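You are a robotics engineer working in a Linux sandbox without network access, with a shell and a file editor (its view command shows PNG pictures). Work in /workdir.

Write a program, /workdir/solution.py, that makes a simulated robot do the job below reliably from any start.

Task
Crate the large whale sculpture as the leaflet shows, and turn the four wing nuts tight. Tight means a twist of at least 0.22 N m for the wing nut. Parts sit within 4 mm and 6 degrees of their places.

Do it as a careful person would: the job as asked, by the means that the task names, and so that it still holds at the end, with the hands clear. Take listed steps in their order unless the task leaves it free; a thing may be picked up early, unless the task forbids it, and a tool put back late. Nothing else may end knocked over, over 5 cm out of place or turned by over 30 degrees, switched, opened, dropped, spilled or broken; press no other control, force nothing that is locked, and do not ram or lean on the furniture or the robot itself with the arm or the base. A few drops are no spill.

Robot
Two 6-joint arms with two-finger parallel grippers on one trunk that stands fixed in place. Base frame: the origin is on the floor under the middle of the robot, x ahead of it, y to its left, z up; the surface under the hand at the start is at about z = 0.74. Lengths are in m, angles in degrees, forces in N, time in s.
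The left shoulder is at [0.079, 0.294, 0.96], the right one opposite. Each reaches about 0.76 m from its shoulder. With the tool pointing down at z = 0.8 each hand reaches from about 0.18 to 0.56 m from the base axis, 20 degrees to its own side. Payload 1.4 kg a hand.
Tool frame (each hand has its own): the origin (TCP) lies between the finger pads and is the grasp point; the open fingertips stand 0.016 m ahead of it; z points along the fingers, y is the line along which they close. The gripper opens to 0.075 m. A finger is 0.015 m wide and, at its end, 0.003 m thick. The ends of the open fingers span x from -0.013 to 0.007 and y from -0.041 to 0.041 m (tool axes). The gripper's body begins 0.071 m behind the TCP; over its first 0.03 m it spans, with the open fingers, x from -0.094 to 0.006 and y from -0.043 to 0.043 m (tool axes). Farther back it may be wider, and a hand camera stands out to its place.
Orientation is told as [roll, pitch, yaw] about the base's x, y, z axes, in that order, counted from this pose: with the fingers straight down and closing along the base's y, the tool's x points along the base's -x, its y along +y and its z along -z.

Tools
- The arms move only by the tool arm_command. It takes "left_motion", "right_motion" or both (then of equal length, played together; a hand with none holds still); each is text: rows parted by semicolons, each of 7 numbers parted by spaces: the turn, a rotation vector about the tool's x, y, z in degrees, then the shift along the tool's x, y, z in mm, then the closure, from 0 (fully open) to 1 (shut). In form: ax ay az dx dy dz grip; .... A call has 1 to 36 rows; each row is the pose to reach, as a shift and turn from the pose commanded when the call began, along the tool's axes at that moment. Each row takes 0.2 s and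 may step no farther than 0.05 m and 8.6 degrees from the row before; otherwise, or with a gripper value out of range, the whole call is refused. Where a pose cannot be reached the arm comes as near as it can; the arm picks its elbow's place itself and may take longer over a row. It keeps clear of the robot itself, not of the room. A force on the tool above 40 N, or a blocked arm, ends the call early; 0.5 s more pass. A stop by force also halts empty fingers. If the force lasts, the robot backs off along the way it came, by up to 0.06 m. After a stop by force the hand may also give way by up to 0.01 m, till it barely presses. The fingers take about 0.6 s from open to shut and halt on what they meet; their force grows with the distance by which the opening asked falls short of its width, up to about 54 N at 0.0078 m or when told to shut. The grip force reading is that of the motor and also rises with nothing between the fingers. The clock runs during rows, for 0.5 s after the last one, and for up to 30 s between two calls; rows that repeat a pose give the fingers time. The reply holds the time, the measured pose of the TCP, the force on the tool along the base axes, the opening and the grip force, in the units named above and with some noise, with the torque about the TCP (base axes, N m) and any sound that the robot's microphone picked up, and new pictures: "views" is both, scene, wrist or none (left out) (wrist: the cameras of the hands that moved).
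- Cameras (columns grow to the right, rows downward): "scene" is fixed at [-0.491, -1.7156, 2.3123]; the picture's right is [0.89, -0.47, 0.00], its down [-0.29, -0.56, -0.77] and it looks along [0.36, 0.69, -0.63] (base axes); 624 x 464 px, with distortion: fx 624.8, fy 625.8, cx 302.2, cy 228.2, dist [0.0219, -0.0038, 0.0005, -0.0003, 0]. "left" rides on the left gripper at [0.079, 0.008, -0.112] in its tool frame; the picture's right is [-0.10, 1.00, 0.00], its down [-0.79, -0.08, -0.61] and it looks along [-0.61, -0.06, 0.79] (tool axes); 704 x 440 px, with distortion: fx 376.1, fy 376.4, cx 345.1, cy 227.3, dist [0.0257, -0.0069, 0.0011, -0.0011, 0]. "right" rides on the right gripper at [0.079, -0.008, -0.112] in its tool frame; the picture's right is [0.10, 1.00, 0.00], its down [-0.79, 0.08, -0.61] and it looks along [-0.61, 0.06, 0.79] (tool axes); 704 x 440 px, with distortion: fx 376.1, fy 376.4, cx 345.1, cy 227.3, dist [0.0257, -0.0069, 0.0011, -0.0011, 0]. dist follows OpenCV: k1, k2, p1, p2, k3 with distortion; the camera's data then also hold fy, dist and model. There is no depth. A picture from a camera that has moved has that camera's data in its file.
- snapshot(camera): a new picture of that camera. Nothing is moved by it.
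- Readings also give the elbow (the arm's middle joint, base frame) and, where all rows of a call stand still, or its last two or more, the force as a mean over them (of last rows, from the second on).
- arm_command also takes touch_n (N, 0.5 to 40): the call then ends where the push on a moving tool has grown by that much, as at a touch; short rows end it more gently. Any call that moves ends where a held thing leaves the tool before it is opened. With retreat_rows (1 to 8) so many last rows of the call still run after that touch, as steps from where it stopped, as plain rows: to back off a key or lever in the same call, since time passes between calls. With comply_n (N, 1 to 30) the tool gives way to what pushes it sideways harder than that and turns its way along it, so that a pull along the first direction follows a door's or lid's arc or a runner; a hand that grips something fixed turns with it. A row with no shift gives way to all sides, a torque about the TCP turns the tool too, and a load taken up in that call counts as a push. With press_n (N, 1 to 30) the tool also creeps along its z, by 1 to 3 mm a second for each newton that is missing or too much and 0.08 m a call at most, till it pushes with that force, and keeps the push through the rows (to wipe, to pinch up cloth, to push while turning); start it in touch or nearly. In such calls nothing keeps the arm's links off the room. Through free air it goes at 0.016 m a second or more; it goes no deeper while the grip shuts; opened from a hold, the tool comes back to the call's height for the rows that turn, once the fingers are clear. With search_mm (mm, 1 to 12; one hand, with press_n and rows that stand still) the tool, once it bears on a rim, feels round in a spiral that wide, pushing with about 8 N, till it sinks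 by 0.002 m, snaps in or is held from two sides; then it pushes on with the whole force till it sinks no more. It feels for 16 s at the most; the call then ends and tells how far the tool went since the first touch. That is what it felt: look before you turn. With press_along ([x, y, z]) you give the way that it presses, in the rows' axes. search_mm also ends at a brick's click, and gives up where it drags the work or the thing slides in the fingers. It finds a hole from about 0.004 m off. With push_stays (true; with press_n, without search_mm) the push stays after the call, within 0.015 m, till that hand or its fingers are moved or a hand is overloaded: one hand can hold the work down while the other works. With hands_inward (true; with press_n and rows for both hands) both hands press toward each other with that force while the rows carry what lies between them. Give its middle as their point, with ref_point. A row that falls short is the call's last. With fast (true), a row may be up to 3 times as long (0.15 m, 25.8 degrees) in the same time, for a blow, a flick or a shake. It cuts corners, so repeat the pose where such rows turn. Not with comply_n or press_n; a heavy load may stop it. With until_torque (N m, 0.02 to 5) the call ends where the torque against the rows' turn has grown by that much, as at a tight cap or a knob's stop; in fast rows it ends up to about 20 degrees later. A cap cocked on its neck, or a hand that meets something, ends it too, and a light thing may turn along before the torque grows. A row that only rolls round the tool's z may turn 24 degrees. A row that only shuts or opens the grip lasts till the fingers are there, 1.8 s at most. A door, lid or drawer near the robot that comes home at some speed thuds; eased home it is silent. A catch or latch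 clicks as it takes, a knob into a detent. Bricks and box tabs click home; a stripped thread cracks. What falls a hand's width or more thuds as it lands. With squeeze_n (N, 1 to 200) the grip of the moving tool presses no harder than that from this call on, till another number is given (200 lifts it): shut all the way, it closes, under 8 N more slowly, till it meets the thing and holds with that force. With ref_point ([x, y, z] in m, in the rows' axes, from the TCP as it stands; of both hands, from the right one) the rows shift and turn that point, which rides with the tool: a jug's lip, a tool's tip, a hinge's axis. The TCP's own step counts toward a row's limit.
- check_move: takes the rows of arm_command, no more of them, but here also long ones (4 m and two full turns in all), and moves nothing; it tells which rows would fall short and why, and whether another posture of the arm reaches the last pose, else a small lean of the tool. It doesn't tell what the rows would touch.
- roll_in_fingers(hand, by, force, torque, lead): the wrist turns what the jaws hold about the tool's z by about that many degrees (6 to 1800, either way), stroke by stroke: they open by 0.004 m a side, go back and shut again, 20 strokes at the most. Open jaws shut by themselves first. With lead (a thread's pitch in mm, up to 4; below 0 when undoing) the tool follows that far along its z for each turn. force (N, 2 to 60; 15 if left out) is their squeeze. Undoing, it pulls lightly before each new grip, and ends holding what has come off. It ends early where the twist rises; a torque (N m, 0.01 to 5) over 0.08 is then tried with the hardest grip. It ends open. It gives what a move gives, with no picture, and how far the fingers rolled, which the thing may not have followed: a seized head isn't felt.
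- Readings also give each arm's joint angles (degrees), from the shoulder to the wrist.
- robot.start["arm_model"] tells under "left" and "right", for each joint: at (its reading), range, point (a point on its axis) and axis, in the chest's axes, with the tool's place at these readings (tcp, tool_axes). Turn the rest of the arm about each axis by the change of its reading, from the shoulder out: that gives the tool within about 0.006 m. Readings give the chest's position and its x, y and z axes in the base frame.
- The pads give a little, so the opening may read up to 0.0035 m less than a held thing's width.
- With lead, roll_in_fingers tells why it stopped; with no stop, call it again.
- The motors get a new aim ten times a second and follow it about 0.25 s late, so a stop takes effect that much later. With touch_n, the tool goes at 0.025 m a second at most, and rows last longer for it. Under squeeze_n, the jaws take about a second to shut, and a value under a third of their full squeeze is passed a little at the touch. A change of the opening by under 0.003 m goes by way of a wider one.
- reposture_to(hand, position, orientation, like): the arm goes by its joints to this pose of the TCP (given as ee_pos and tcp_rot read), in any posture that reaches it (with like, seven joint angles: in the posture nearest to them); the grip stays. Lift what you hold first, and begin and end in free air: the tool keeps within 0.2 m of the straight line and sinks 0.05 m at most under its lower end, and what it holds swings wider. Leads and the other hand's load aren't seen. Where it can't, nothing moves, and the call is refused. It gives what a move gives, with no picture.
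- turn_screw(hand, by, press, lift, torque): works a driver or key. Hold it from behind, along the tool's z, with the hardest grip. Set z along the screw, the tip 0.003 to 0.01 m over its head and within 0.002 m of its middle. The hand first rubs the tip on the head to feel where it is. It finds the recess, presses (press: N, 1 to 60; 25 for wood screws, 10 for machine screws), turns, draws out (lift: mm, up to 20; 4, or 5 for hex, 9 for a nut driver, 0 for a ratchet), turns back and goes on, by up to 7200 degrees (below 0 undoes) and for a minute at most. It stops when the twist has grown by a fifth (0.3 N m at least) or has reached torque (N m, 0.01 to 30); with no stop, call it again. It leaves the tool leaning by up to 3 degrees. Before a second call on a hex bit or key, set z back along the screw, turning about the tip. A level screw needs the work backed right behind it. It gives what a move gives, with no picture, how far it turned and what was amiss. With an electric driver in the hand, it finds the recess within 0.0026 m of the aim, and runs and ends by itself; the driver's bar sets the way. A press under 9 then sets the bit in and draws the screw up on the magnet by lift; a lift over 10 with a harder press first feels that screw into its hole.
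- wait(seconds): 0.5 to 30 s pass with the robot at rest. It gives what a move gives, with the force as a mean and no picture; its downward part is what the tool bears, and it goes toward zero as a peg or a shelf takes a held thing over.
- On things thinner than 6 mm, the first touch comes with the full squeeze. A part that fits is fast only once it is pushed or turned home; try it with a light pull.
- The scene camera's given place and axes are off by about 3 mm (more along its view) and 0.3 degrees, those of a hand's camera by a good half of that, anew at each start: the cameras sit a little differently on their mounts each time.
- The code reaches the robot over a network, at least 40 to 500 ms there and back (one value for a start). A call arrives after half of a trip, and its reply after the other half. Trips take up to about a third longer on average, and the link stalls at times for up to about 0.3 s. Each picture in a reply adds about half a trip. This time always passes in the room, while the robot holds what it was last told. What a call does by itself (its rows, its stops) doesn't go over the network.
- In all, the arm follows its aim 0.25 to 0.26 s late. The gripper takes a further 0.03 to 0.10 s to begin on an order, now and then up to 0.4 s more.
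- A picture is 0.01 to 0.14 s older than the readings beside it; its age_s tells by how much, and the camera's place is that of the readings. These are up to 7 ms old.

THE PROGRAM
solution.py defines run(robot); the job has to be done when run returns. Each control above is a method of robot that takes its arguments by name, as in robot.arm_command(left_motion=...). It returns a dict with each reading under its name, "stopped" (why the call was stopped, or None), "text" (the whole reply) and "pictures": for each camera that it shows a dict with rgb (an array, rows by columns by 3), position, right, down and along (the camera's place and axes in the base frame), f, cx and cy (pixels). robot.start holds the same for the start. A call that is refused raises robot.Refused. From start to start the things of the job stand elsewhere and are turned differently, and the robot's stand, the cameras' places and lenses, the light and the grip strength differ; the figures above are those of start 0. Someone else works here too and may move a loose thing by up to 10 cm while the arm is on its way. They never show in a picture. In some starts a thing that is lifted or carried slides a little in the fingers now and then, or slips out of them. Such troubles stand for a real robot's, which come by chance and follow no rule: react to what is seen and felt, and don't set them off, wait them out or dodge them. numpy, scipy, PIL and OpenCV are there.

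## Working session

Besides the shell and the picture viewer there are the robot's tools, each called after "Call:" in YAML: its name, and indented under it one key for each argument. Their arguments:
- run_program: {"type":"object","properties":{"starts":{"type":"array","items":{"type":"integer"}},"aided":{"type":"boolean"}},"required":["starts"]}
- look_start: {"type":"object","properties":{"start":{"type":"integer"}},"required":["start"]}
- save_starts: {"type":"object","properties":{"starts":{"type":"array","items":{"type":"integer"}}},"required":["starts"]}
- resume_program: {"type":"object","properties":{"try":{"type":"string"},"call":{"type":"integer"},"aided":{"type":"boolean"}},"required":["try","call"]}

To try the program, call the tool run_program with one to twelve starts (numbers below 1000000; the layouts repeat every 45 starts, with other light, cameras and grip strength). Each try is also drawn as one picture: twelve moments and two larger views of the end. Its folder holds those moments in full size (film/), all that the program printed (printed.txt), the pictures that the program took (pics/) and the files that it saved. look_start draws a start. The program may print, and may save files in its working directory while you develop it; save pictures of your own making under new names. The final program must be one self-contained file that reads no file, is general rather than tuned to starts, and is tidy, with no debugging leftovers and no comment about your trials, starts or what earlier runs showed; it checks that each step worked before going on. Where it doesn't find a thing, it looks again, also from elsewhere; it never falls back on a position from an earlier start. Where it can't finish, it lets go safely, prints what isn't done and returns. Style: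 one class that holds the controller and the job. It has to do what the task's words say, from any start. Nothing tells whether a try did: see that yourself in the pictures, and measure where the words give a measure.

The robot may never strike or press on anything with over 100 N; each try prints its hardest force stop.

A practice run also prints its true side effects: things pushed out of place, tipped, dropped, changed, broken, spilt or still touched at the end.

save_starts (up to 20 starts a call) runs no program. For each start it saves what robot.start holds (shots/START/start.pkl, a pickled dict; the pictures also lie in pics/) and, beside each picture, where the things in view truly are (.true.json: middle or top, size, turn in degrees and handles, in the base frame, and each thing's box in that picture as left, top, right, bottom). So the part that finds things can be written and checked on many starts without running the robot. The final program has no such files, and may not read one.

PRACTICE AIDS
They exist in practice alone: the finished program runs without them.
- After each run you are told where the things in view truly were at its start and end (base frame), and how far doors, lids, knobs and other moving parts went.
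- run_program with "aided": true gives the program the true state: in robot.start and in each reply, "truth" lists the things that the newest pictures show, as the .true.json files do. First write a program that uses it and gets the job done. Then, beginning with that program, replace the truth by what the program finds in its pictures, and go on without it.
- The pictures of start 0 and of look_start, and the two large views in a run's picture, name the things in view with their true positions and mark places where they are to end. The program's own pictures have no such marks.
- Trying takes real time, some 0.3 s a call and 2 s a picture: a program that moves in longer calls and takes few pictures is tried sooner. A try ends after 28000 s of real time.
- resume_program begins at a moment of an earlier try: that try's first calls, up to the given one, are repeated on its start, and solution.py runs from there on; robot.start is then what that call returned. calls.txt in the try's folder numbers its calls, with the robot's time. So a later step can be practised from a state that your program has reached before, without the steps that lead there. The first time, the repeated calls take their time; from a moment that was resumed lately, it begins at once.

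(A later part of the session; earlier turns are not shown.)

```bash
cd /workdir && sed -n 381,742p src/g_job.py
```

```text
            skin = np.vstack([*shape.corners, shape.edges[::3, :3]])
            local, radii = np.vstack([local, apply(arm.held.T, skin)]), np.r_[radii, np.zeros(len(skin))]
        middles, more = arm_balls(arm.side, frames)
        return np.concatenate([apply(frames[6], local), middles], -2), np.r_[radii, more]

    def clearance(self, arm, q, width, scenery, held=False, beside=None):
        """The least gap, up to 40 mm, between the arm and anything else, for each posture in q.
        beside holds the postures of the other arm to reckon with, if not its present one."""
        middles, radii = self.balls(arm, q, width, held)
        gaps = gaps_to([(self.room, pose()), (self.stand, self.root(arm)), *scenery], middles, radii, 40 * MM)
        gaps = np.minimum(gaps, middles[..., 2] - TABLE * MM - radii + 1 * MM).min(-1)
        other = self.other(arm)
        others, sizes = self.balls(other, np.atleast_2d(other.q if beside is None else beside), other.width, True)
        mine, its = (radii > 7 * MM) | (radii < 2 * MM), (sizes > 7 * MM) | (sizes < 2 * MM)
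        apart = cdist(others[:, its].reshape(-1, 3), middles[..., mine, :].reshape(-1, 3)) - np.tile(sizes[its], len(others))[:, None]
        return np.minimum(gaps, (apart.min(0).reshape(*gaps.shape, -1) - radii[mine]).min(-1) - 20 * MM)

    def obstacles(self, *but):
        return self.scenery(*but, *[a.held for a in self.arms if a.held]) + self.ghosts

    # ------------------------------------------------------------ moving

    def send(self, arm, aims, grip=None, **options):
        """Sends joint aims as rows. Returns why the motion was stopped, if it was."""
        arm.grip = arm.grip if grip is None else grip
        poses = chain(arm.side, np.array(aims))[6]
        while len(poses):
            steps = offset(arm.aim, poses[:36])
            turned = np.cumsum(norm(offset(np.concatenate([[arm.aim], poses[:len(steps) - 1]]), poses[:36])[:, 3:]))
            steps = steps[turned < 175 * DEG]
            rows = np.c_[steps[:, 3:] / DEG, steps[:, :3] / MM, np.full(len(steps), arm.grip)]
            text = ";".join(" ".join(f"{v:.3f}" for v in row) for row in rows)
            reply = self.call("arm_command", **{arm.name + "_motion": text}, **options)
            short = "out of reach" in reply["text"] and np.abs(steps).max() > 1e-4
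            if reply["stopped"] or short:
                arm.aim = chain(arm.side, arm.q)[6]
                return reply["stopped"] or "it fell short"
            arm.aim, poses = poses[len(steps) - 1], poses[len(steps):]
        return None

    def aim_of(self, arm):
        return joints_for(arm.side, arm.aim)

    def follow(self, arm, path, pace=45 * MM, grip=None, hold=0, **options):
        """Goes along a path of readings, at most pace a row."""
        path = np.vstack([arm.q, path])
        poses = chain(arm.side, path)[6]
        steps = offset(poses[:-1], poses[1:])
        pace = np.broadcast_to(pace, len(path))[1:]
        turns = np.maximum(norm(steps[:, 3:]), np.abs(np.diff(path, axis=0)).max(1))
        time = np.r_[0, np.cumsum(np.maximum(norm(steps[:, :3]) / pace, turns / (pace / MM * 0.11 + 2) / DEG))]
        count = max(1, int(np.ceil(time[-1] + min(time[-1] // 2, 2))))
        marks = np.cumsum(np.minimum(np.minimum(np.arange(1, count + 1), np.arange(count, 0, -1)), 3))
        rows = np.stack([np.interp(marks / marks[-1] * time[-1], time, joint) for joint in path.T], 1)
        rows[-1] = path[-1]
        return self.drive(arm, rows, grip, hold, **options)

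    def drive(self, arm, rows, grip=None, hold=0, push=None, wait=False, **options):
        """Goes through readings, one a row, aiming ahead of each joint by what its friction holds it back.
        push holds the force and torque, about the TCP, that the hand is to bear on something with in each row.
        With wait, the fingers are set before the arm moves."""
        aims, first, way = [], arm.q, np.clip((self.aim_of(arm) - arm.q - arm.sag) / friction(arm.side, arm.q), -1, 1)
        for last, q in zip([first, *rows], rows):
            way = np.where(np.abs(q - last) > 0.04 * DEG, np.sign(q - last), 0.7 * way if len(rows) == 1 else way)
            aims.append(q + arm.sag + friction(arm.side, q) * way)
        if push is not None:
            for k, wrench in enumerate(np.broadcast_to(push, (len(rows), 6))):
                frames = self.frames(arm, rows[k])
                aims[k] = aims[k] + (wrench.reshape(2, 3) @ frames[6][:3, :3]).ravel() @ jacobian(arm.side, frames) / STIFFNESS
        aims = self.within_limits(arm, aims + aims[-1:] * hold, 3 if options.get("fast") else 1)
        stopped = self.send(arm, [self.aim_of(arm)] * wait + aims, grip, **options)
        if push is None and not stopped:
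            self.learn_sag(arm, np.where(np.abs(arm.q - first) > 0.15 * DEG, way, np.nan))
        return stopped

    def within_limits(self, arm, aims, stride):
        """The aims, with more of them where a step would be too long for one row."""
        result, last = [], self.aim_of(arm)
        for q in aims:
            q = within_range(arm.side, q)
            step = offset(chain(arm.side, last)[6], chain(arm.side, q)[6])
            count = int(max(norm(step[:3]) / (48 * MM), norm(step[3:]) / (8.3 * DEG)) / stride) + 1
            result += [last + (q - last) * (k + 1) / count for k in range(count)]
            last = q
        return result

    def learn_sag(self, arm, way):
        """What is left of the aim's lead beside friction is the load's doing."""
        lead, trail = self.aim_of(arm) - arm.q, friction(arm.side, arm.q)
        moving = np.where(np.isnan(way), arm.sag, lead - trail * np.nan_to_num(way))
        arm.sag = np.clip(arm.sag + 0.3 * (moving - arm.sag), lead - 1.5 * trail, lead + 1.5 * trail).clip(-1.5 * DEG, 1.5 * DEG)

    def line(self, arm, goal, start=None):
        """The readings along the straight way of the tool to a goal."""
        start = self.tool(arm) if start is None else start
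        step = offset(start, goal)
        count = 2 + int(max(norm(step[:3]) / (8 * MM), norm(step[3:]) / (4 * DEG)))
        return self.readings_for(arm, nudge(start, np.outer(np.arange(1, count + 1) / count, step)))

    def slide(self, arm, goal, pace=15 * MM, **options):
        return self.follow(arm, self.line(arm, goal), pace, **options)

    def settle(self, arm, goal, within, point=(0, 0, 0), tries=5):
        """Corrects the tool till a point that rides with it is within so many metres of where it belongs."""
        for attempt in range(tries + 1):
            miss = norm((apply(self.tool(arm), point) - apply(goal, point)) * (1, 1, 0.5))
            if miss < within or attempt == tries:
                return miss
            self.follow(arm, self.readings_for(arm, goal), 6 * MM)

    def set_opening(self, arm, width, **options):
        return self.send(arm, [self.aim_of(arm)], float(np.clip(1 - width / OPEN, 0, 1)), **options)

    def raised(self, arm, q):
        """Postures above and behind q through which the arm may come to it or leave it."""
        T, result = self.tool(arm, q), []
        inward = unit((self.frames(arm, q)[0][:3, 3] - T[:3, 3]) * (1, 1, 0))
        for height in (T[2, 3] + 0.05, T[2, 3] + 0.11, 0.27):
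            tries = shifted(T, EZ * max(height - T[2, 3], 0.02) + np.outer(np.arange(-2, 12) * 0.02, inward))
            postures = self.readings_for(arm, tries)
            costs = strain(postures) + np.abs(np.arange(-2, 12)) * 0.15
            if np.isfinite(costs.min()):
                result.append(postures[costs.argmin()])
        return result

    def escape(self, arm, q, width, scenery):
        """Small steps from the readings q toward open space."""
        ways = unit([(x, y, z) for x in (-1, 0, 1) for y in (-1, 0, 1) for z in (0, 1, 3) if x or y or z]) * 0.021
        path, gap = [q], self.clearance(arm, q, width, scenery, True)
        while gap < 25 * MM and len(path) < 7:
            tries = self.readings_for(arm, shifted(self.tool(arm, path[-1]), np.multiply.outer((1 / 3, 2 / 3, 1), ways)))
            gaps = self.clearance(arm, tries, width, scenery, True)
            usable = np.isfinite(strain(tries[-1])) & (gaps.min(0) > gap - 1 * MM)
            if not usable.any():
                break
            best = np.where(usable, gaps.mean(0) + 0.3 * ways[:, 2], -np.inf).argmax()
            path, gap = path + [tries[-1, best]], gaps[-1, best]
        return path

    def route(self, arm, goal, width):
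        """The shortest of some ways through joint space that keeps clear, with the gap at each of its steps."""
        scenery, start = self.obstacles(), arm.q
        ends = self.tool(arm, np.array([start, goal]))[:, :3, 3]
        gaps_at_ends = self.clearance(arm, np.array([start, goal]), width, scenery, True)
        known = {}

        def leg(a, b):
            key = (a.tobytes(), b.tobytes())
            if key not in known:
                count = 2 + int(max(np.abs(b - a).max() / (3 * DEG), norm(np.subtract(*self.tool(arm, np.array([a, b]))[:, :3, 3])) / 0.012))
                path = a + np.outer(np.arange(1, count + 1) / count, b - a)
                gaps = self.clearance(arm, path, width, scenery, True)
                away = norm(self.tool(arm, path)[:, None, :3, 3] - ends)
                wanted = np.minimum((gaps_at_ends - 3 * MM + 0.2 * away).min(1), 28 * MM)
                known[key] = (path, gaps, (gaps - wanted).min())
            return known[key]

        middles = [np.radians([a, 5, 75, 75, 90, a]) for a in (0, 30)]
        options = []
        for end in (start, goal):
            out = self.escape(arm, end, width, scenery)
            options.append([first + more for first in [[end]] + [out] * (len(out) > 1)
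                            for more in [[]] + [[q] for q in self.raised(arm, first[-1])]])
        ways = [a + m + b[::-1] for a in options[0] for b in options[1] for m in [[]] + [[q] for q in middles]]
        ways.sort(key=lambda way: norm(np.diff(way, axis=0) * (1, 1, 1, 0.6, 0.5, 0.3)).sum() + 0.05 * len(way))
        best = None
        for way in ways:
            legs = []
            for a, b in zip(way, way[1:]):
                legs.append(leg(a, b))
                if best and legs[-1][2] <= best[0]:
                    break
            else:
                best = (min(l[2] for l in legs), np.vstack([l[0] for l in legs]), np.concatenate([l[1] for l in legs]))
                if best[0] >= 0:
                    break
        if best[0] < 0 and best[2].min() < min(4 * MM, gaps_at_ends.min() - 3 * MM):
            raise RuntimeError("there is no clear way for the " + arm.name + " arm")
        return best[1], best[2]

    def make_room(self, arm, postures):
        """Parks the other arm if it is in the way of these postures."""
        near, parked = (self.clearance(arm, postures, OPEN, [], True, beside) for beside in (None, PARKED))
        if (near < np.minimum(parked, 15 * MM)).any() and not self.other(arm).held:
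            self.park(self.other(arm))

    def travel(self, arm, goal, width=None):
        """Goes to the readings goal by a clear way, slowly where it is narrow."""
        if goal is not PARKED:
            self.make_room(arm, goal)
        try:
            path, gaps = self.route(arm, goal, max(arm.width, width or 0))
        except RuntimeError:
            if goal is PARKED or self.parked(self.other(arm)) or self.other(arm).held:
                raise
            self.park(self.other(arm))
            path, gaps = self.route(arm, goal, max(arm.width, width or 0))
        grip = arm.grip if width is None else 1 - width / OPEN
        pace = np.clip(8 * MM + 1.1 * gaps, 12 * MM, 45 * MM)
        # Fingers that start close to something keep their opening till they are away from it.
        away = (gaps >= min(12 * MM, gaps.max())).argmax() if gaps[0] < 6 * MM and abs(grip - arm.grip) > 0.05 else 0
        for part, closure in ((slice(away), arm.grip), (slice(away, None), grip)):
            stopped = len(path[part]) and self.follow(arm, path[part], np.r_[pace[part][0], pace[part]], closure)
            if stopped:
                raise RuntimeError(f"the {arm.name} arm was stopped on its way: {stopped}")
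        self.arrive(arm, goal)

    def arrive(self, arm, goal):
        """An arm that ends a free motion far from its goal has lost track of its aim, and takes it up anew."""
        if norm(self.tool(arm)[:3, 3] - self.tool(arm, goal)[:3, 3]) > 12 * MM and norm(arm.force) < 7:
            arm.aim, arm.sag = chain(arm.side, arm.q)[6], np.zeros(6)
            self.follow(arm, [goal], 10 * MM)

    @staticmethod
    def parked(arm):
        return np.abs(PARKED - arm.q).max() < 4 * DEG

    def park(self, arm):
        """Folds the arm out of the way at its own side."""
        if not self.parked(arm):
            self.travel(arm, PARKED)

    def vantage(self, arm, points, ranges, slant, beside=None):
        """The best posture, or None, from which the camera sees these points; slant gives the cost of each line of sight."""
        target, other = points.mean(0), self.other(arm)
        heading = np.arctan2(*(target - self.frames(arm)[0][:3, 3])[1::-1])
        turns = np.array([tool_turn(heading / DEG + yaw, tilt) for yaw in range(-105, 106, 15) for tilt in range(-20, 56, 10)])
        ray = arm.mount[:3, :3] @ unit([*((np.array((345, 95)) - arm.lens.c) / arm.lens.f), 1])
        tries = np.concatenate([pose(target - turns @ (arm.mount[:3, 3] + r * ray), turns) for r in ranges])
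        postures = np.vstack([arm.q, self.readings_for(arm, tries)])
        postures = postures[np.isfinite(strain(postures))]
        cameras = self.tool(arm, postures) @ arm.mount
        sights = target - cameras[:, :3, 3]
        costs = (strain(postures) + slant(unit(sights)) + 0.1 * norm(postures - arm.q) + 0.2 * (norm(postures - arm.q) > 0)
                 + 4 * np.maximum(norm(sights) - ranges[0], 0))
        shown = self.sight(arm, cameras, points) > 0
        order = np.argsort(costs + 4 * (1 - shown.mean(1)))[:120]
        order = order[self.clearance(arm, postures[order], 0.02, self.obstacles(), True, beside) > 25 * MM]
        middles, radii = self.balls(other, other.q if beside is None else np.atleast_2d(beside)[-1], other.width)
        for k in order:
            eye = cameras[k, :3, 3]
            rays = unit(points - eye)
            along = np.clip((middles - eye) @ rays.T, 0, norm(points - eye))
            shown[k] &= (norm(middles[:, None] - eye - along[..., None] * rays) > radii[:, None] + 3 * MM).all(0)
            for shape, T in self.obstacles():
                shown[k] &= ~hidden(shape, apply(inv(T), eye), apply(inv(T), points))
        order = order[shown[order].any(1)]
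        return postures[min(order, key=lambda k: costs[k] + 4 * (1 - shown[k].mean()))] if len(order) else None

    def look_at(self, arm, points, ranges):
        """Takes the camera to a good place above some points; the view, or None if there is no such place."""
        goal = self.vantage(arm, np.atleast_2d(points), ranges, lambda sights: 4 * (1 + sights[:, 2]), PARKED)
        if goal is None:
            return None
        self.park(self.other(arm))
        self.travel(arm, goal, None if arm.held else 0.0)
        return self.picture(arm)

    # ------------------------------------------------------------ finding things

    def scan(self, points, wishes):
        """Takes the view that shows the most of the points that are wished for, and lessens the wish for these."""
        options = []
        for arm in self.arms:
            cameras = self.tool(arm, arm.lookouts) @ arm.mount
            some = np.flatnonzero(wishes > 0.02 * wishes.max())[::1 + len(points) // 500]
            gains = self.sight(arm, cameras, points[some]) @ wishes[some]
            way = norm(arm.lookouts - arm.q) + 2.0 * (not self.parked(self.other(arm)))
            options += [(gains[k] / (1 + 0.15 * way[k]), arm, arm.lookouts[k]) for k in np.argsort(-gains)[:60]]
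        for _, arm, goal in sorted(options, key=lambda option: -option[0]):
            if self.clearance(arm, goal, 0.0, self.obstacles(), True, PARKED) > 30 * MM:
                self.park(self.other(arm))
                self.travel(arm, goal, None if arm.held else 0.0)
                view = self.picture(arm)
                self.track(view, self.base)
                view.T = self.tool(arm) @ arm.mount
                shown = np.minimum(2 * self.sight(arm, view.T, points), 1)
                for shape, T in self.scenery():
                    shown[hidden(shape, apply(inv(T), view.T[:3, 3]), apply(inv(T), points))] *= 0.4
                wishes *= 1 - 0.8 * shown
                return view
        raise RuntimeError("no arm can get to a place to look from")

    @staticmethod
    def sight(arm, cameras, points):
        """How well each camera pose shows each point past the shut fingers, from 0 to 1."""
        local = apply(inv(cameras), points)
        steep = (cameras[..., None, 2, 3] - points[:, 2]) / norm(local)
        inside = arm.lens.free[cells(arm.lens, pixels(arm.lens, local))] * (local[..., 2] > 0.05)
        return inside * np.clip(0.36 / norm(local), 0, 1) ** 2 * steep ** 2

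    def first_sight(self, arm):
        """Looks for the base, to learn the arm's errors."""
        for x, y, reach in ((0, 0, 0.45), (-0.06, -0.09, 0.45), (0.06, 0.09, 0.45), (0.08, -0.08, 0.35), (-0.08, 0.08, 0.35)):
            view = self.look_at(arm, (x, y, 0), (reach, reach + 0.05, reach - 0.05))
            if view and self.find_base(view):
                return
        raise RuntimeError("the " + arm.name + " hand's camera does not find the base")

    def inspect(self, views, parts, near, reach):
        """Takes a close look at the likeliest place, within about reach of near, that is neither bare nor explained."""
        points = grid(self.bench, 4 * MM, (TABLE + 3) * MM)
        bodies = [apply(T, corners) for shape, T in self.scenery() for corners in shape.corners]
        worth, coloured = 1.0 * (gaps_to([(self.room, pose()), *self.scenery()], points, 0.0, 8 * MM) > 5 * MM), False
        for view in views:
            at, masks, known = cells(view, project(view, points)), self.colours(view), silhouette(view, bodies, 3)
            shown = (view.free[at] > 0) & (known[at] == 0)
            coloured = coloured | shown & np.any([masks[part.colour][at] for part in parts], 0)
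            worth *= (1 - masks["mat"][at]) * np.where(shown & (norm(points - view.T[:3, 3]) < 0.28), 0.15, 1)
            worth *= np.where(norm(points - getattr(view, "target", EZ)) < 0.03, 0.1, 1)
        image = (worth * (0.3 + coloured)).reshape(len(np.unique(points[:, 1])), -1)
        worth = (cv2.GaussianBlur(image, (0, 0), 1.8) - 0.7 * cv2.GaussianBlur(image, (0, 0), 9)).ravel()
        target = points[(worth * np.exp(-(norm(points[:, :2] - near[:2]) / reach) ** 2)).argmax()]
        for arm in self.arms if target[1] > 0.06 else self.arms[::-1]:
            if view := self.look_at(arm, target + CUBE * (0.02, 0.02, 0), (0.21, 0.26, 0.32, 0.4)):
                self.track(view, self.base)
                view.T, view.target = self.tool(arm) @ arm.mount, target
                return views.append(view)

    def survey(self):
        """Looks over the bench till all parts are found; those that are not count as lost."""
        kit, points = self.kit, grid(BENCH, 15 * MM, (TABLE + 2) * MM)
        wishes, views, missing = 1.0 * (distance(kit.base.shape, points) > 0), [], []
        for arm in self.arms:
            self.first_sight(arm)
        for looks in (9, 1, 2, 2, 2, 2):
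            views += [self.scan(points, wishes) for _ in range(looks)]
            for _ in range(2 if missing else 0):
                self.inspect(views, missing, np.zeros(3), 0.5)
            fine = grid(BENCH, 5 * MM, TABLE * MM)
            bare = np.any([self.colours(view)["mat"][cells(view, project(view, fine))] for view in views], 0)
            self.bench = np.percentile(fine[bare, :2], (0.3, 99.7), 0)
            missing = self.identify(views)
            if not missing:
                break
            inside = (np.clip(points[:, :2], *self.bench) == points[:, :2]).all(1)
            mat = np.any([self.colours(view)["mat"][cells(view, project(view, points))] for view in views], 0)
            wishes = np.where(mat, 0.05, 1) * inside * (gaps_to(self.scenery(), points, 0.0, 8 * MM) > 5 * MM) * (wishes + 0.05)
        for name, (filled, empty) in kit.racks.items():
            if among(filled, missing):
                raise LookupError("the rack of " + name + " slats cannot be found")
            rack = self.of_kind(filled)[0]
            rack.part = empty
            for place in rack_places():
                self.add_thing(getattr(kit, name), rack.T @ place, self.resting(rack.T, 3, 1))
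        for part in missing:
            self.add_thing(part, pose(-EZ), spread(1, 1)).lost = True

    def identify(self, views):
        """Searches the views for the parts that are not yet known, the large ones first; gives those still missing."""
        kit = self.kit
        wanted = [(kit.racks["long"][0], 1), (kit.racks["short"][0], 1), (kit.lid, 1), (kit.whale, 1), (kit.post, 4),
                  (kit.cradle, 2), (kit.nut, 4)]
        for part, count in wanted:
            for rests in (part.rests[:1], part.rests[1:]):
                missing = count - len(self.of_kind(part))
                for fit in self.detect(views, part, rests, self.bench + [[-0.015], [0.015]], missing) if missing and rests else ():
                    self.add_thing(part, fit.T, self.resting(fit.T, 3, 2))
        return [part for part, count in wanted for _ in range(count - len(self.of_kind(part)))]

    def of_kind(self, part):
        return [thing for thing in self.things if thing.part is part]
```

```bash
cd /workdir && cat src/h_plan.py
```

```text
    # ------------------------------------------------------------ choosing grasps

    def reach_costs(self, arm, tools, rise, care):
        """How awkward it is to hold something at these tool poses, to lift it by rise and to back off from it.
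        With more care, postures near the ends of the joints' range cost more."""
        costs = np.full(tools.shape[:-2], np.inf)
        wrists = apply(tools, (-0.044, 0, -0.1663))
        some = ((tools[..., 2, 2] < 0.1) & (apply(tools, (0.083, 0, -0.118))[..., 2] > (TABLE + 15) * MM)
                & (norm(wrists - self.frames(arm)[0][:3, 3]) < 0.62))
        some[some] = np.isfinite(strain(joints_for(arm.side, inv(self.root(arm)) @ tools[some]), -12))
        if some.any():
            rise = np.broadcast_to(rise, some.shape)[some]
            poses = np.array([tools[some], shifted(tools[some], np.outer(rise, EZ)), tools[some] @ pose(EZ * -STANDOFF)])
            postures = self.readings_for(arm, poses)
            twisted = np.abs(postures - postures[0]).max((0, 2)) > 60 * DEG
            worst = strain(postures).max(0)
            costs[some] = np.where(twisted, np.inf, worst + care * worst ** 2 + 0.5 * (1 + tools[some][:, 2, 2]))
        return costs

    def room_costs(self, arm, tools, openings, rise, scenery):
        """How tight it is for the hand at these tool poses, on the way to them and on the way up from them."""
        poses = [tools @ pose(EZ * -back) for back in np.linspace(0, STANDOFF, 4)]
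        poses += [shifted(tools, np.outer(rise * up, EZ)) for up in np.linspace(0, 1, 2 + int(rise.max() / 0.02))[1:]]
        openings = openings - np.where(np.arange(len(poses)) < 4, 0, PLAY)[:, None]
        gaps = self.clearance(arm, self.readings_for(arm, np.array(poses)), openings, scenery, beside=PARKED).min(0)
        return np.where(gaps > 1 * MM, 2 * np.maximum(1 - gaps / (8 * MM), 0) ** 2, np.inf)

    def make_table(self, thing, arms, tools, openings, rise, extra, care=1):
        """Choices of a tool pose, in rows and columns; the room for the hand is checked only for the promising ones."""
        arms, openings, rise, extra = (np.broadcast_to(a, tools.shape[:2]) for a in (arms, openings, rise, extra))
        table = Record(thing=thing, arms=arms, tools=tools, openings=openings, rise=rise, costs=extra.copy(),
                       checked=np.zeros(arms.shape, bool))
        for a, arm in enumerate(self.arms):
            own = (arms == a) & np.isfinite(extra)
            table.costs[own] += self.reach_costs(arm, tools[own], rise[own], care)
        return table

    def cheapest(self, tables, extra=0.0, without=()):
        """The column for which the tables' best rows cost the least together: that cost, the column and those rows."""
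        while True:
            totals = extra + sum(table.costs.min(0) for table in tables)
            columns = np.argsort(totals)[:min(30, np.isfinite(totals).sum())]
            if not len(columns):
                return np.inf, 0, [0] * len(tables)
            rows = [table.costs[:, columns].argmin(0) for table in tables]
            if all(table.checked[row[0], columns[0]] for table, row in zip(tables, rows)):
                return totals[columns[0]], columns[0], [row[0] for row in rows]
            for table, row in zip(tables, rows):
                self.check_room(table, row, columns, without)

    def check_room(self, table, rows, columns, without=()):
        for a, arm in enumerate(self.arms):
            own = (table.arms[rows, columns] == a) & ~table.checked[rows, columns]
            at = rows[own], columns[own]
            if own.any():
                scenery = self.obstacles(table.thing, *without)
                table.costs[at] += self.room_costs(arm, table.tools[at], table.openings[at], table.rise[at], scenery)
                table.checked[at] = True

    def lift_of(self, thing):
        """How far straight up a thing has to be taken to be free."""
        shape, heights = thing.part.shape, np.arange(5, 140, 5) * MM
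        points = apply(self.where(thing), np.vstack([shape.edges[::4, :3], shape.tubes[::4, :3]])) + heights[:, None, None] * EZ
        near = gaps_to(self.scenery(thing), points, 0.0, 5 * MM).min(1) < 4 * MM
        return max(20 * MM, heights[near].max(initial=0) + 8 * MM)

    def ways_out(self, thing):
        """The table for picking a thing up: a row for each skew, a column for each arm and grasp."""
        part, tools, openings, extra = thing.part, [], [], []
        for skew in part.skews:
            G = pose(part.pinches, turn(skew)) @ shifted(part.grasps, -part.pinches)
            opening = np.minimum(part.widths + PLAY + norm(skew) * 0.045, OPEN)
            middles, radii = spread_hand(self.right.balls, opening - 0.5 * PLAY)
            clear = (gaps_to([(part.shape, pose())], apply(G, middles), radii, 1 * MM).min(1) > 0) | (norm(skew) == 0)
            turned = thing.T @ G @ inv(part.grasps)
            if norm(skew) and abs(thing.T[2, :3] @ unit(skew)) > 0.9:
                corners = apply(turned[clear], part.shape.edges[::12, :3])
                clear[clear] = gaps_to(self.obstacles(thing), corners, 0.0, 5 * MM).min(1, initial=1.0) > 2 * MM
            tools.append(thing.T @ G)
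            openings.append(opening)
            extra.append(np.where(clear, norm(skew) * 5 + (norm(skew) > 0), np.inf))
        return self.make_table(thing, np.repeat([0, 1], len(part.grasps)), np.tile(tools, (1, 2, 1, 1)), np.tile(openings, 2),
                               self.lift_of(thing), np.tile(extra + part.costs, 2))

    def ways_in(self, thing, seat):
        """The table for putting a thing in its seat: a row for each way round and each pose at which it may be let go."""
        part = thing.part
        turns = about(2, np.arange(0, 180, 15) * DEG) if part is self.kit.nut else [pose()]
        ends = [Record(way=T @ twin, drop=drop, lean=lean) for drop, lean in seat.releases for T in turns for twin in part.twins]
        targets = np.array([self.in_mouth(seat.T, seat, end.drop - seat.rise, end.lean) @ end.way for end in ends])
        drops, leans = np.array([[[end.drop], [abs(end.lean)]] for end in ends]).transpose(1, 0, 2)
        extra = drops / (20 * MM) + (drops > 0) + leans / (3 * DEG) + np.tile(np.where(part.rough, np.inf, part.costs), 2)
        table = self.make_table(thing, np.repeat([0, 1], len(part.grasps)), np.tile(targets[:, None] @ part.grasps, (1, 2, 1, 1)),
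                                np.tile(part.widths + PLAY, 2), seat.rise - drops + 8 * MM, extra, care=8)
        table.ends = ends
        return table

    @staticmethod
    def in_mouth(T, seat, height, lean):
        """The pose of a part whose seat is at T, at a height over the seat's mouth and leaning on its rim."""
        return shifted(T, EZ * seat.rise) @ about(0, lean) @ pose(EZ * height)

    def make_move(self, cost, out, column, **goal):
        """A move that picks a thing up and takes it to a seat, to a spot or to the other hand."""
        row = np.where(out.checked, out.costs, np.inf)[:, column].argmin()
        return Record(cost=cost, thing=out.thing, arm=self.arms[out.arms[row, column]], opening=out.openings[row, column],
                      reach=inv(out.thing.T) @ out.tools[row, column], grasp=column % len(out.thing.part.grasps),
                      lift=out.rise[row, column], **{"seat": None, "spot": None, "meeting": None, **goal})

    def move_to_seat(self, out, seat, way):
        cost, column, rows = self.cheapest([out, way])
        return self.make_move(cost, out, column, seat=seat, end=way.ends[rows[1]])

    def spots(self, thing):
        """Poses at which the thing could stand for a while, with the cost of each."""
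        shape = thing.part.shape
        places = grid(np.array([(self.bench[0, 0] + 0.04, -0.42), (0.2, 0.46)]), 25 * MM, TABLE * MM)
        tries = shifted(about(2, np.arange(0, 360, 15) * DEG), places[:, None]).reshape(-1, 4, 4)
        skin = np.vstack([shape.core[:10], shape.edges[::1 + len(shape.edges) // 40, :3]])
        for points in (skin[:4], skin):
            points = apply(tries, points)
            gaps = np.minimum(gaps_to([(self.room, pose()), *self.obstacles(thing)], points, 0.0, 30 * MM),
                              points[..., 0] - self.bench[0, 0] - 10 * MM).min(1)
            tries, gaps = tries[gaps > 10 * MM], gaps[gaps > 10 * MM]
        return tries, 1 - gaps / (30 * MM)

    def good_columns(self, table, count=12):
        """For each arm, some well-differing columns of a table that have room for the hand."""
        columns = np.flatnonzero(np.isfinite(table.costs.min(0)))
        for _ in range(3):
            self.check_room(table, table.costs[:, columns].argmin(0), columns)
        costs, grasps = np.where(table.checked, table.costs, np.inf).min(0), table.thing.part.grasps
        return [a * len(grasps) + k for a, own in enumerate(costs.reshape(2, -1)) for k in varied(grasps, own, count)]

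    def move_to_spot(self, out, ways, firsts=None, shun=None):
        """The first of two moves to the seats of ways, with the thing put down between them.
        With no ways: a move to where it is easy to reach, and out of the way of the point shun."""
        thing, part = out.thing, out.thing.part
        spots, extra = self.spots(thing)
        firsts = firsts or self.good_columns(out)
        halves = [[(column, np.where(out.checked, out.costs, np.inf)[:, column].min()) for column in firsts],
                  [(column, way.costs[:, column].min()) for way in ways for column in self.good_columns(way, 8)]]
        if not ways:
            halves.pop()
            extra = extra + 8 * np.min([norm(spots[:, :2, 3] - self.frames(arm)[0][:2, 3]) for arm in self.arms], 0)
        if shun is not None:
            extra = extra + np.where(norm(spots[:, :3, 3] - shun) < 0.22, np.inf, 0)
        if not all(halves) or not len(spots):
            return Record(cost=np.inf)
        tables = []
        for half in halves:
            columns, costs = map(np.array, zip(*half))
            arms, grasps = np.divmod(columns, len(part.grasps))
            tables.append(self.make_table(thing, arms[:, None], spots @ part.grasps[grasps, None], part.widths[grasps, None] + 2 * PLAY,
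                                          20 * MM, (costs + 0.5 * part.costs[grasps])[:, None]))
        cost, spot, rows = self.cheapest(tables, extra)
        return self.make_move(cost + (9 if self.is_slat(part) else 3), out, firsts[rows[0]], spot=spots[spot])

    def move_by_hands(self, out, seats, ways):
        """A move in which one hand picks a thing up and passes it to the other, which takes it to one of the seats."""
        part, count = out.thing.part, len(out.thing.part.grasps)
        firsts = np.array(self.good_columns(out, 14), int)
        seconds = [(k, column) for k, way in enumerate(ways) for column in self.good_columns(way, 28)]
        if not len(firsts) or not seconds:
            return Record(cost=np.inf)
        columns, meetings = np.r_[firsts, [column for _, column in seconds]], self.meetings(part)
        own = np.r_[np.where(out.checked, out.costs, np.inf).min(0)[firsts], [ways[k].costs[:, c].min() for k, c in seconds]]
        arms, grasps = np.divmod(columns, count)
        costs = own[:, None] + self.make_table(out.thing, arms[:, None], meetings @ part.grasps[grasps, None], 0.0, 0.0, 0.0).costs
        options = []
        for i in range(len(firsts)):
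            for j in np.flatnonzero(arms != arms[i]):
                if j >= len(firsts) and np.isfinite(totals := costs[i] + costs[j]).any():
                    options += [(totals[m], i, j, m) for m in np.argsort(totals)[:2] if np.isfinite(totals[m])]
        apart = {}
        for cost, i, j, m in sorted(options):
            giver, taker = self.arms[arms[i]], self.arms[arms[j]]
            if (i, j) not in apart:
                apart[i, j] = self.hands_apart(part, giver, grasps[i], grasps[j])
            if apart[i, j]:
                q, p = (self.readings_for(arm, meetings[m] @ part.grasps[grasps[k]]) for arm, k in ((giver, i), (taker, j)))
                if min(self.clearance(giver, q, 0.02, self.obstacles(), beside=p),
                       self.clearance(taker, p, 0.02, self.obstacles(), beside=q)) > -12 * MM:
                    k, column = seconds[j - len(firsts)]
                    return self.make_move(cost + 3, out, firsts[i], meeting=meetings[m], second=grasps[j], seat=seats[k],
                                          end=ways[k].ends[ways[k].costs[:, column].argmin()])
        return Record(cost=np.inf)

    def meetings(self, part):
        """Poses of a part, in the air before the robot, at which it could pass from hand to hand."""
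        turns = Rotation.random(700, random_state=0).as_matrix()
        middle = np.mean([self.frames(arm)[0][:3, 3] for arm in self.arms], 0) * (1, 1, 0)
        return np.concatenate([pose(middle + place - turns @ part.shape.middle, turns)
                               for place in ((0.28, 0, 0.19), (0.28, 0.09, 0.17), (0.36, 0.03, 0.22))])

    def hands_apart(self, part, giver, first, second):
        """Whether two hands can hold a part by these grasps together, and each come and go while the other holds it."""
        hands = []
        for arm, k in ((giver, first), (self.other(giver), second)):
            middles, radii = spread_hand(arm.balls, part.widths[k] + np.array([0, PLAY, PLAY]))
            hands.append((apply(part.grasps[k] @ pose(np.outer((0, 0.3, 1), EZ) * -STANDOFF), middles), radii))
        (a, ra), (b, rb) = hands
        wanted = (ra + np.where(ra > 7 * MM, 6, 2) * MM)[:, None] + rb + np.where(rb > 7 * MM, 6, 2) * MM
        return all((cdist(a[i], b[j]) > wanted).all() for i, j in ((0, 0), (0, 1), (0, 2), (1, 0), (2, 0)))

    def spot_for(self, arm):
        """A pose on the bench at which the arm can stand the thing that it holds."""
        thing = arm.held
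        spots, extra = self.spots(thing)
        spots = np.concatenate([spots @ twin for twin in thing.part.twins])
        table = self.make_table(thing, int(arm is self.right), self.tool_for(arm, spots)[None], thing.width + 2 * PLAY, 20 * MM, 0.0)
        far = 4 * norm(spots[:, :2, 3] - self.frames(arm)[0][:2, 3]) + norm(spots[:, :3, 3] - self.where(thing)[:3, 3])
        cost, spot, _ = self.cheapest([table], np.tile(extra, len(thing.part.twins)) + far)
        if not np.isfinite(cost):
            raise RuntimeError("there is no room to put the " + thing.part.name + " down")
        return spots[spot]

    def move_blocker(self, thing):
        """A move that takes away a loose neighbour which keeps the hands from the thing."""
        for other in sorted(self.things, key=lambda other: norm(other.T[:3, 3] - thing.T[:3, 3]))[1:5]:
            if len(other.part.grasps) and not other.seat and np.isfinite(self.cheapest([self.ways_out(thing)], 0, [other])[0]):
                move = self.move_to_spot(self.ways_out(other), [], shun=thing.T[:3, 3])
                if np.isfinite(move.cost):
                    return move
        return Record(cost=np.inf)

    def plan(self, seats):
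        """The next move toward filling these seats, which all take the same part."""
        loose = [thing for thing in self.of_kind(seats[0].part) if not thing.seat]
        outs, ways = [self.ways_out(thing) for thing in loose], [self.ways_in(loose[0], seat) for seat in seats]
        moves = [[self.move_to_seat(out, seat, way) for seat, way in zip(seats, ways)] for out in outs]
        pairs = zip(*linear_sum_assignment([[min(move.cost, 9) for move in row] for row in moves]))
        best = min((moves[i][j] for i, j in pairs), key=lambda move: move.cost - 4 * (move.seat.T[0, 3] > 0))
        if self.is_slat(seats[0].part) and best.cost > 8:
            best = min([best] + [self.move_by_hands(out, seats, ways) for out in outs], key=lambda move: move.cost)
        if best.cost > 6:
            best = min([best] + [self.move_to_spot(out, ways) for out in outs], key=lambda move: move.cost)
        for out in outs:
            if not np.isfinite(best.cost) and any(np.isfinite(way.costs.min()) for way in ways):
                best = self.move_to_spot(out, []) if np.isfinite(self.cheapest([out])[0]) else self.move_blocker(out.thing)
        best.outs, best.ways = outs, ways
        return best

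    def plan_ahead(self, seats, later):
        """A move, if one is needed, that fetches a part of a later step before these seats are filled and bar the way to it."""
        ghosts = [(seat.part.shape, seat.T) for seat in seats]
        for seat in {id(seat.part): seat for seat in later}.values():
            for thing in [thing for thing in self.of_kind(seat.part) if not thing.seat and not thing.lost]:
                out = self.ways_out(thing)
                if np.isfinite(self.cheapest([out])[0]):
                    firsts = self.good_columns(out)
                    try:
                        self.ghosts = ghosts
                        if not np.isfinite(self.cheapest([self.ways_out(thing)])[0]):
                            self.ghosts = [(other.part.shape, other.T) for step in self.steps.values() for other in step
                                           if not other.done and not among(other.part, (seat.part, self.kit.nut))]
                            move = self.move_to_spot(out, [self.ways_in(thing, seat)], firsts)
                            if np.isfinite(move.cost):
                                return move
                    finally:
                        self.ghosts = []
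        return None
```

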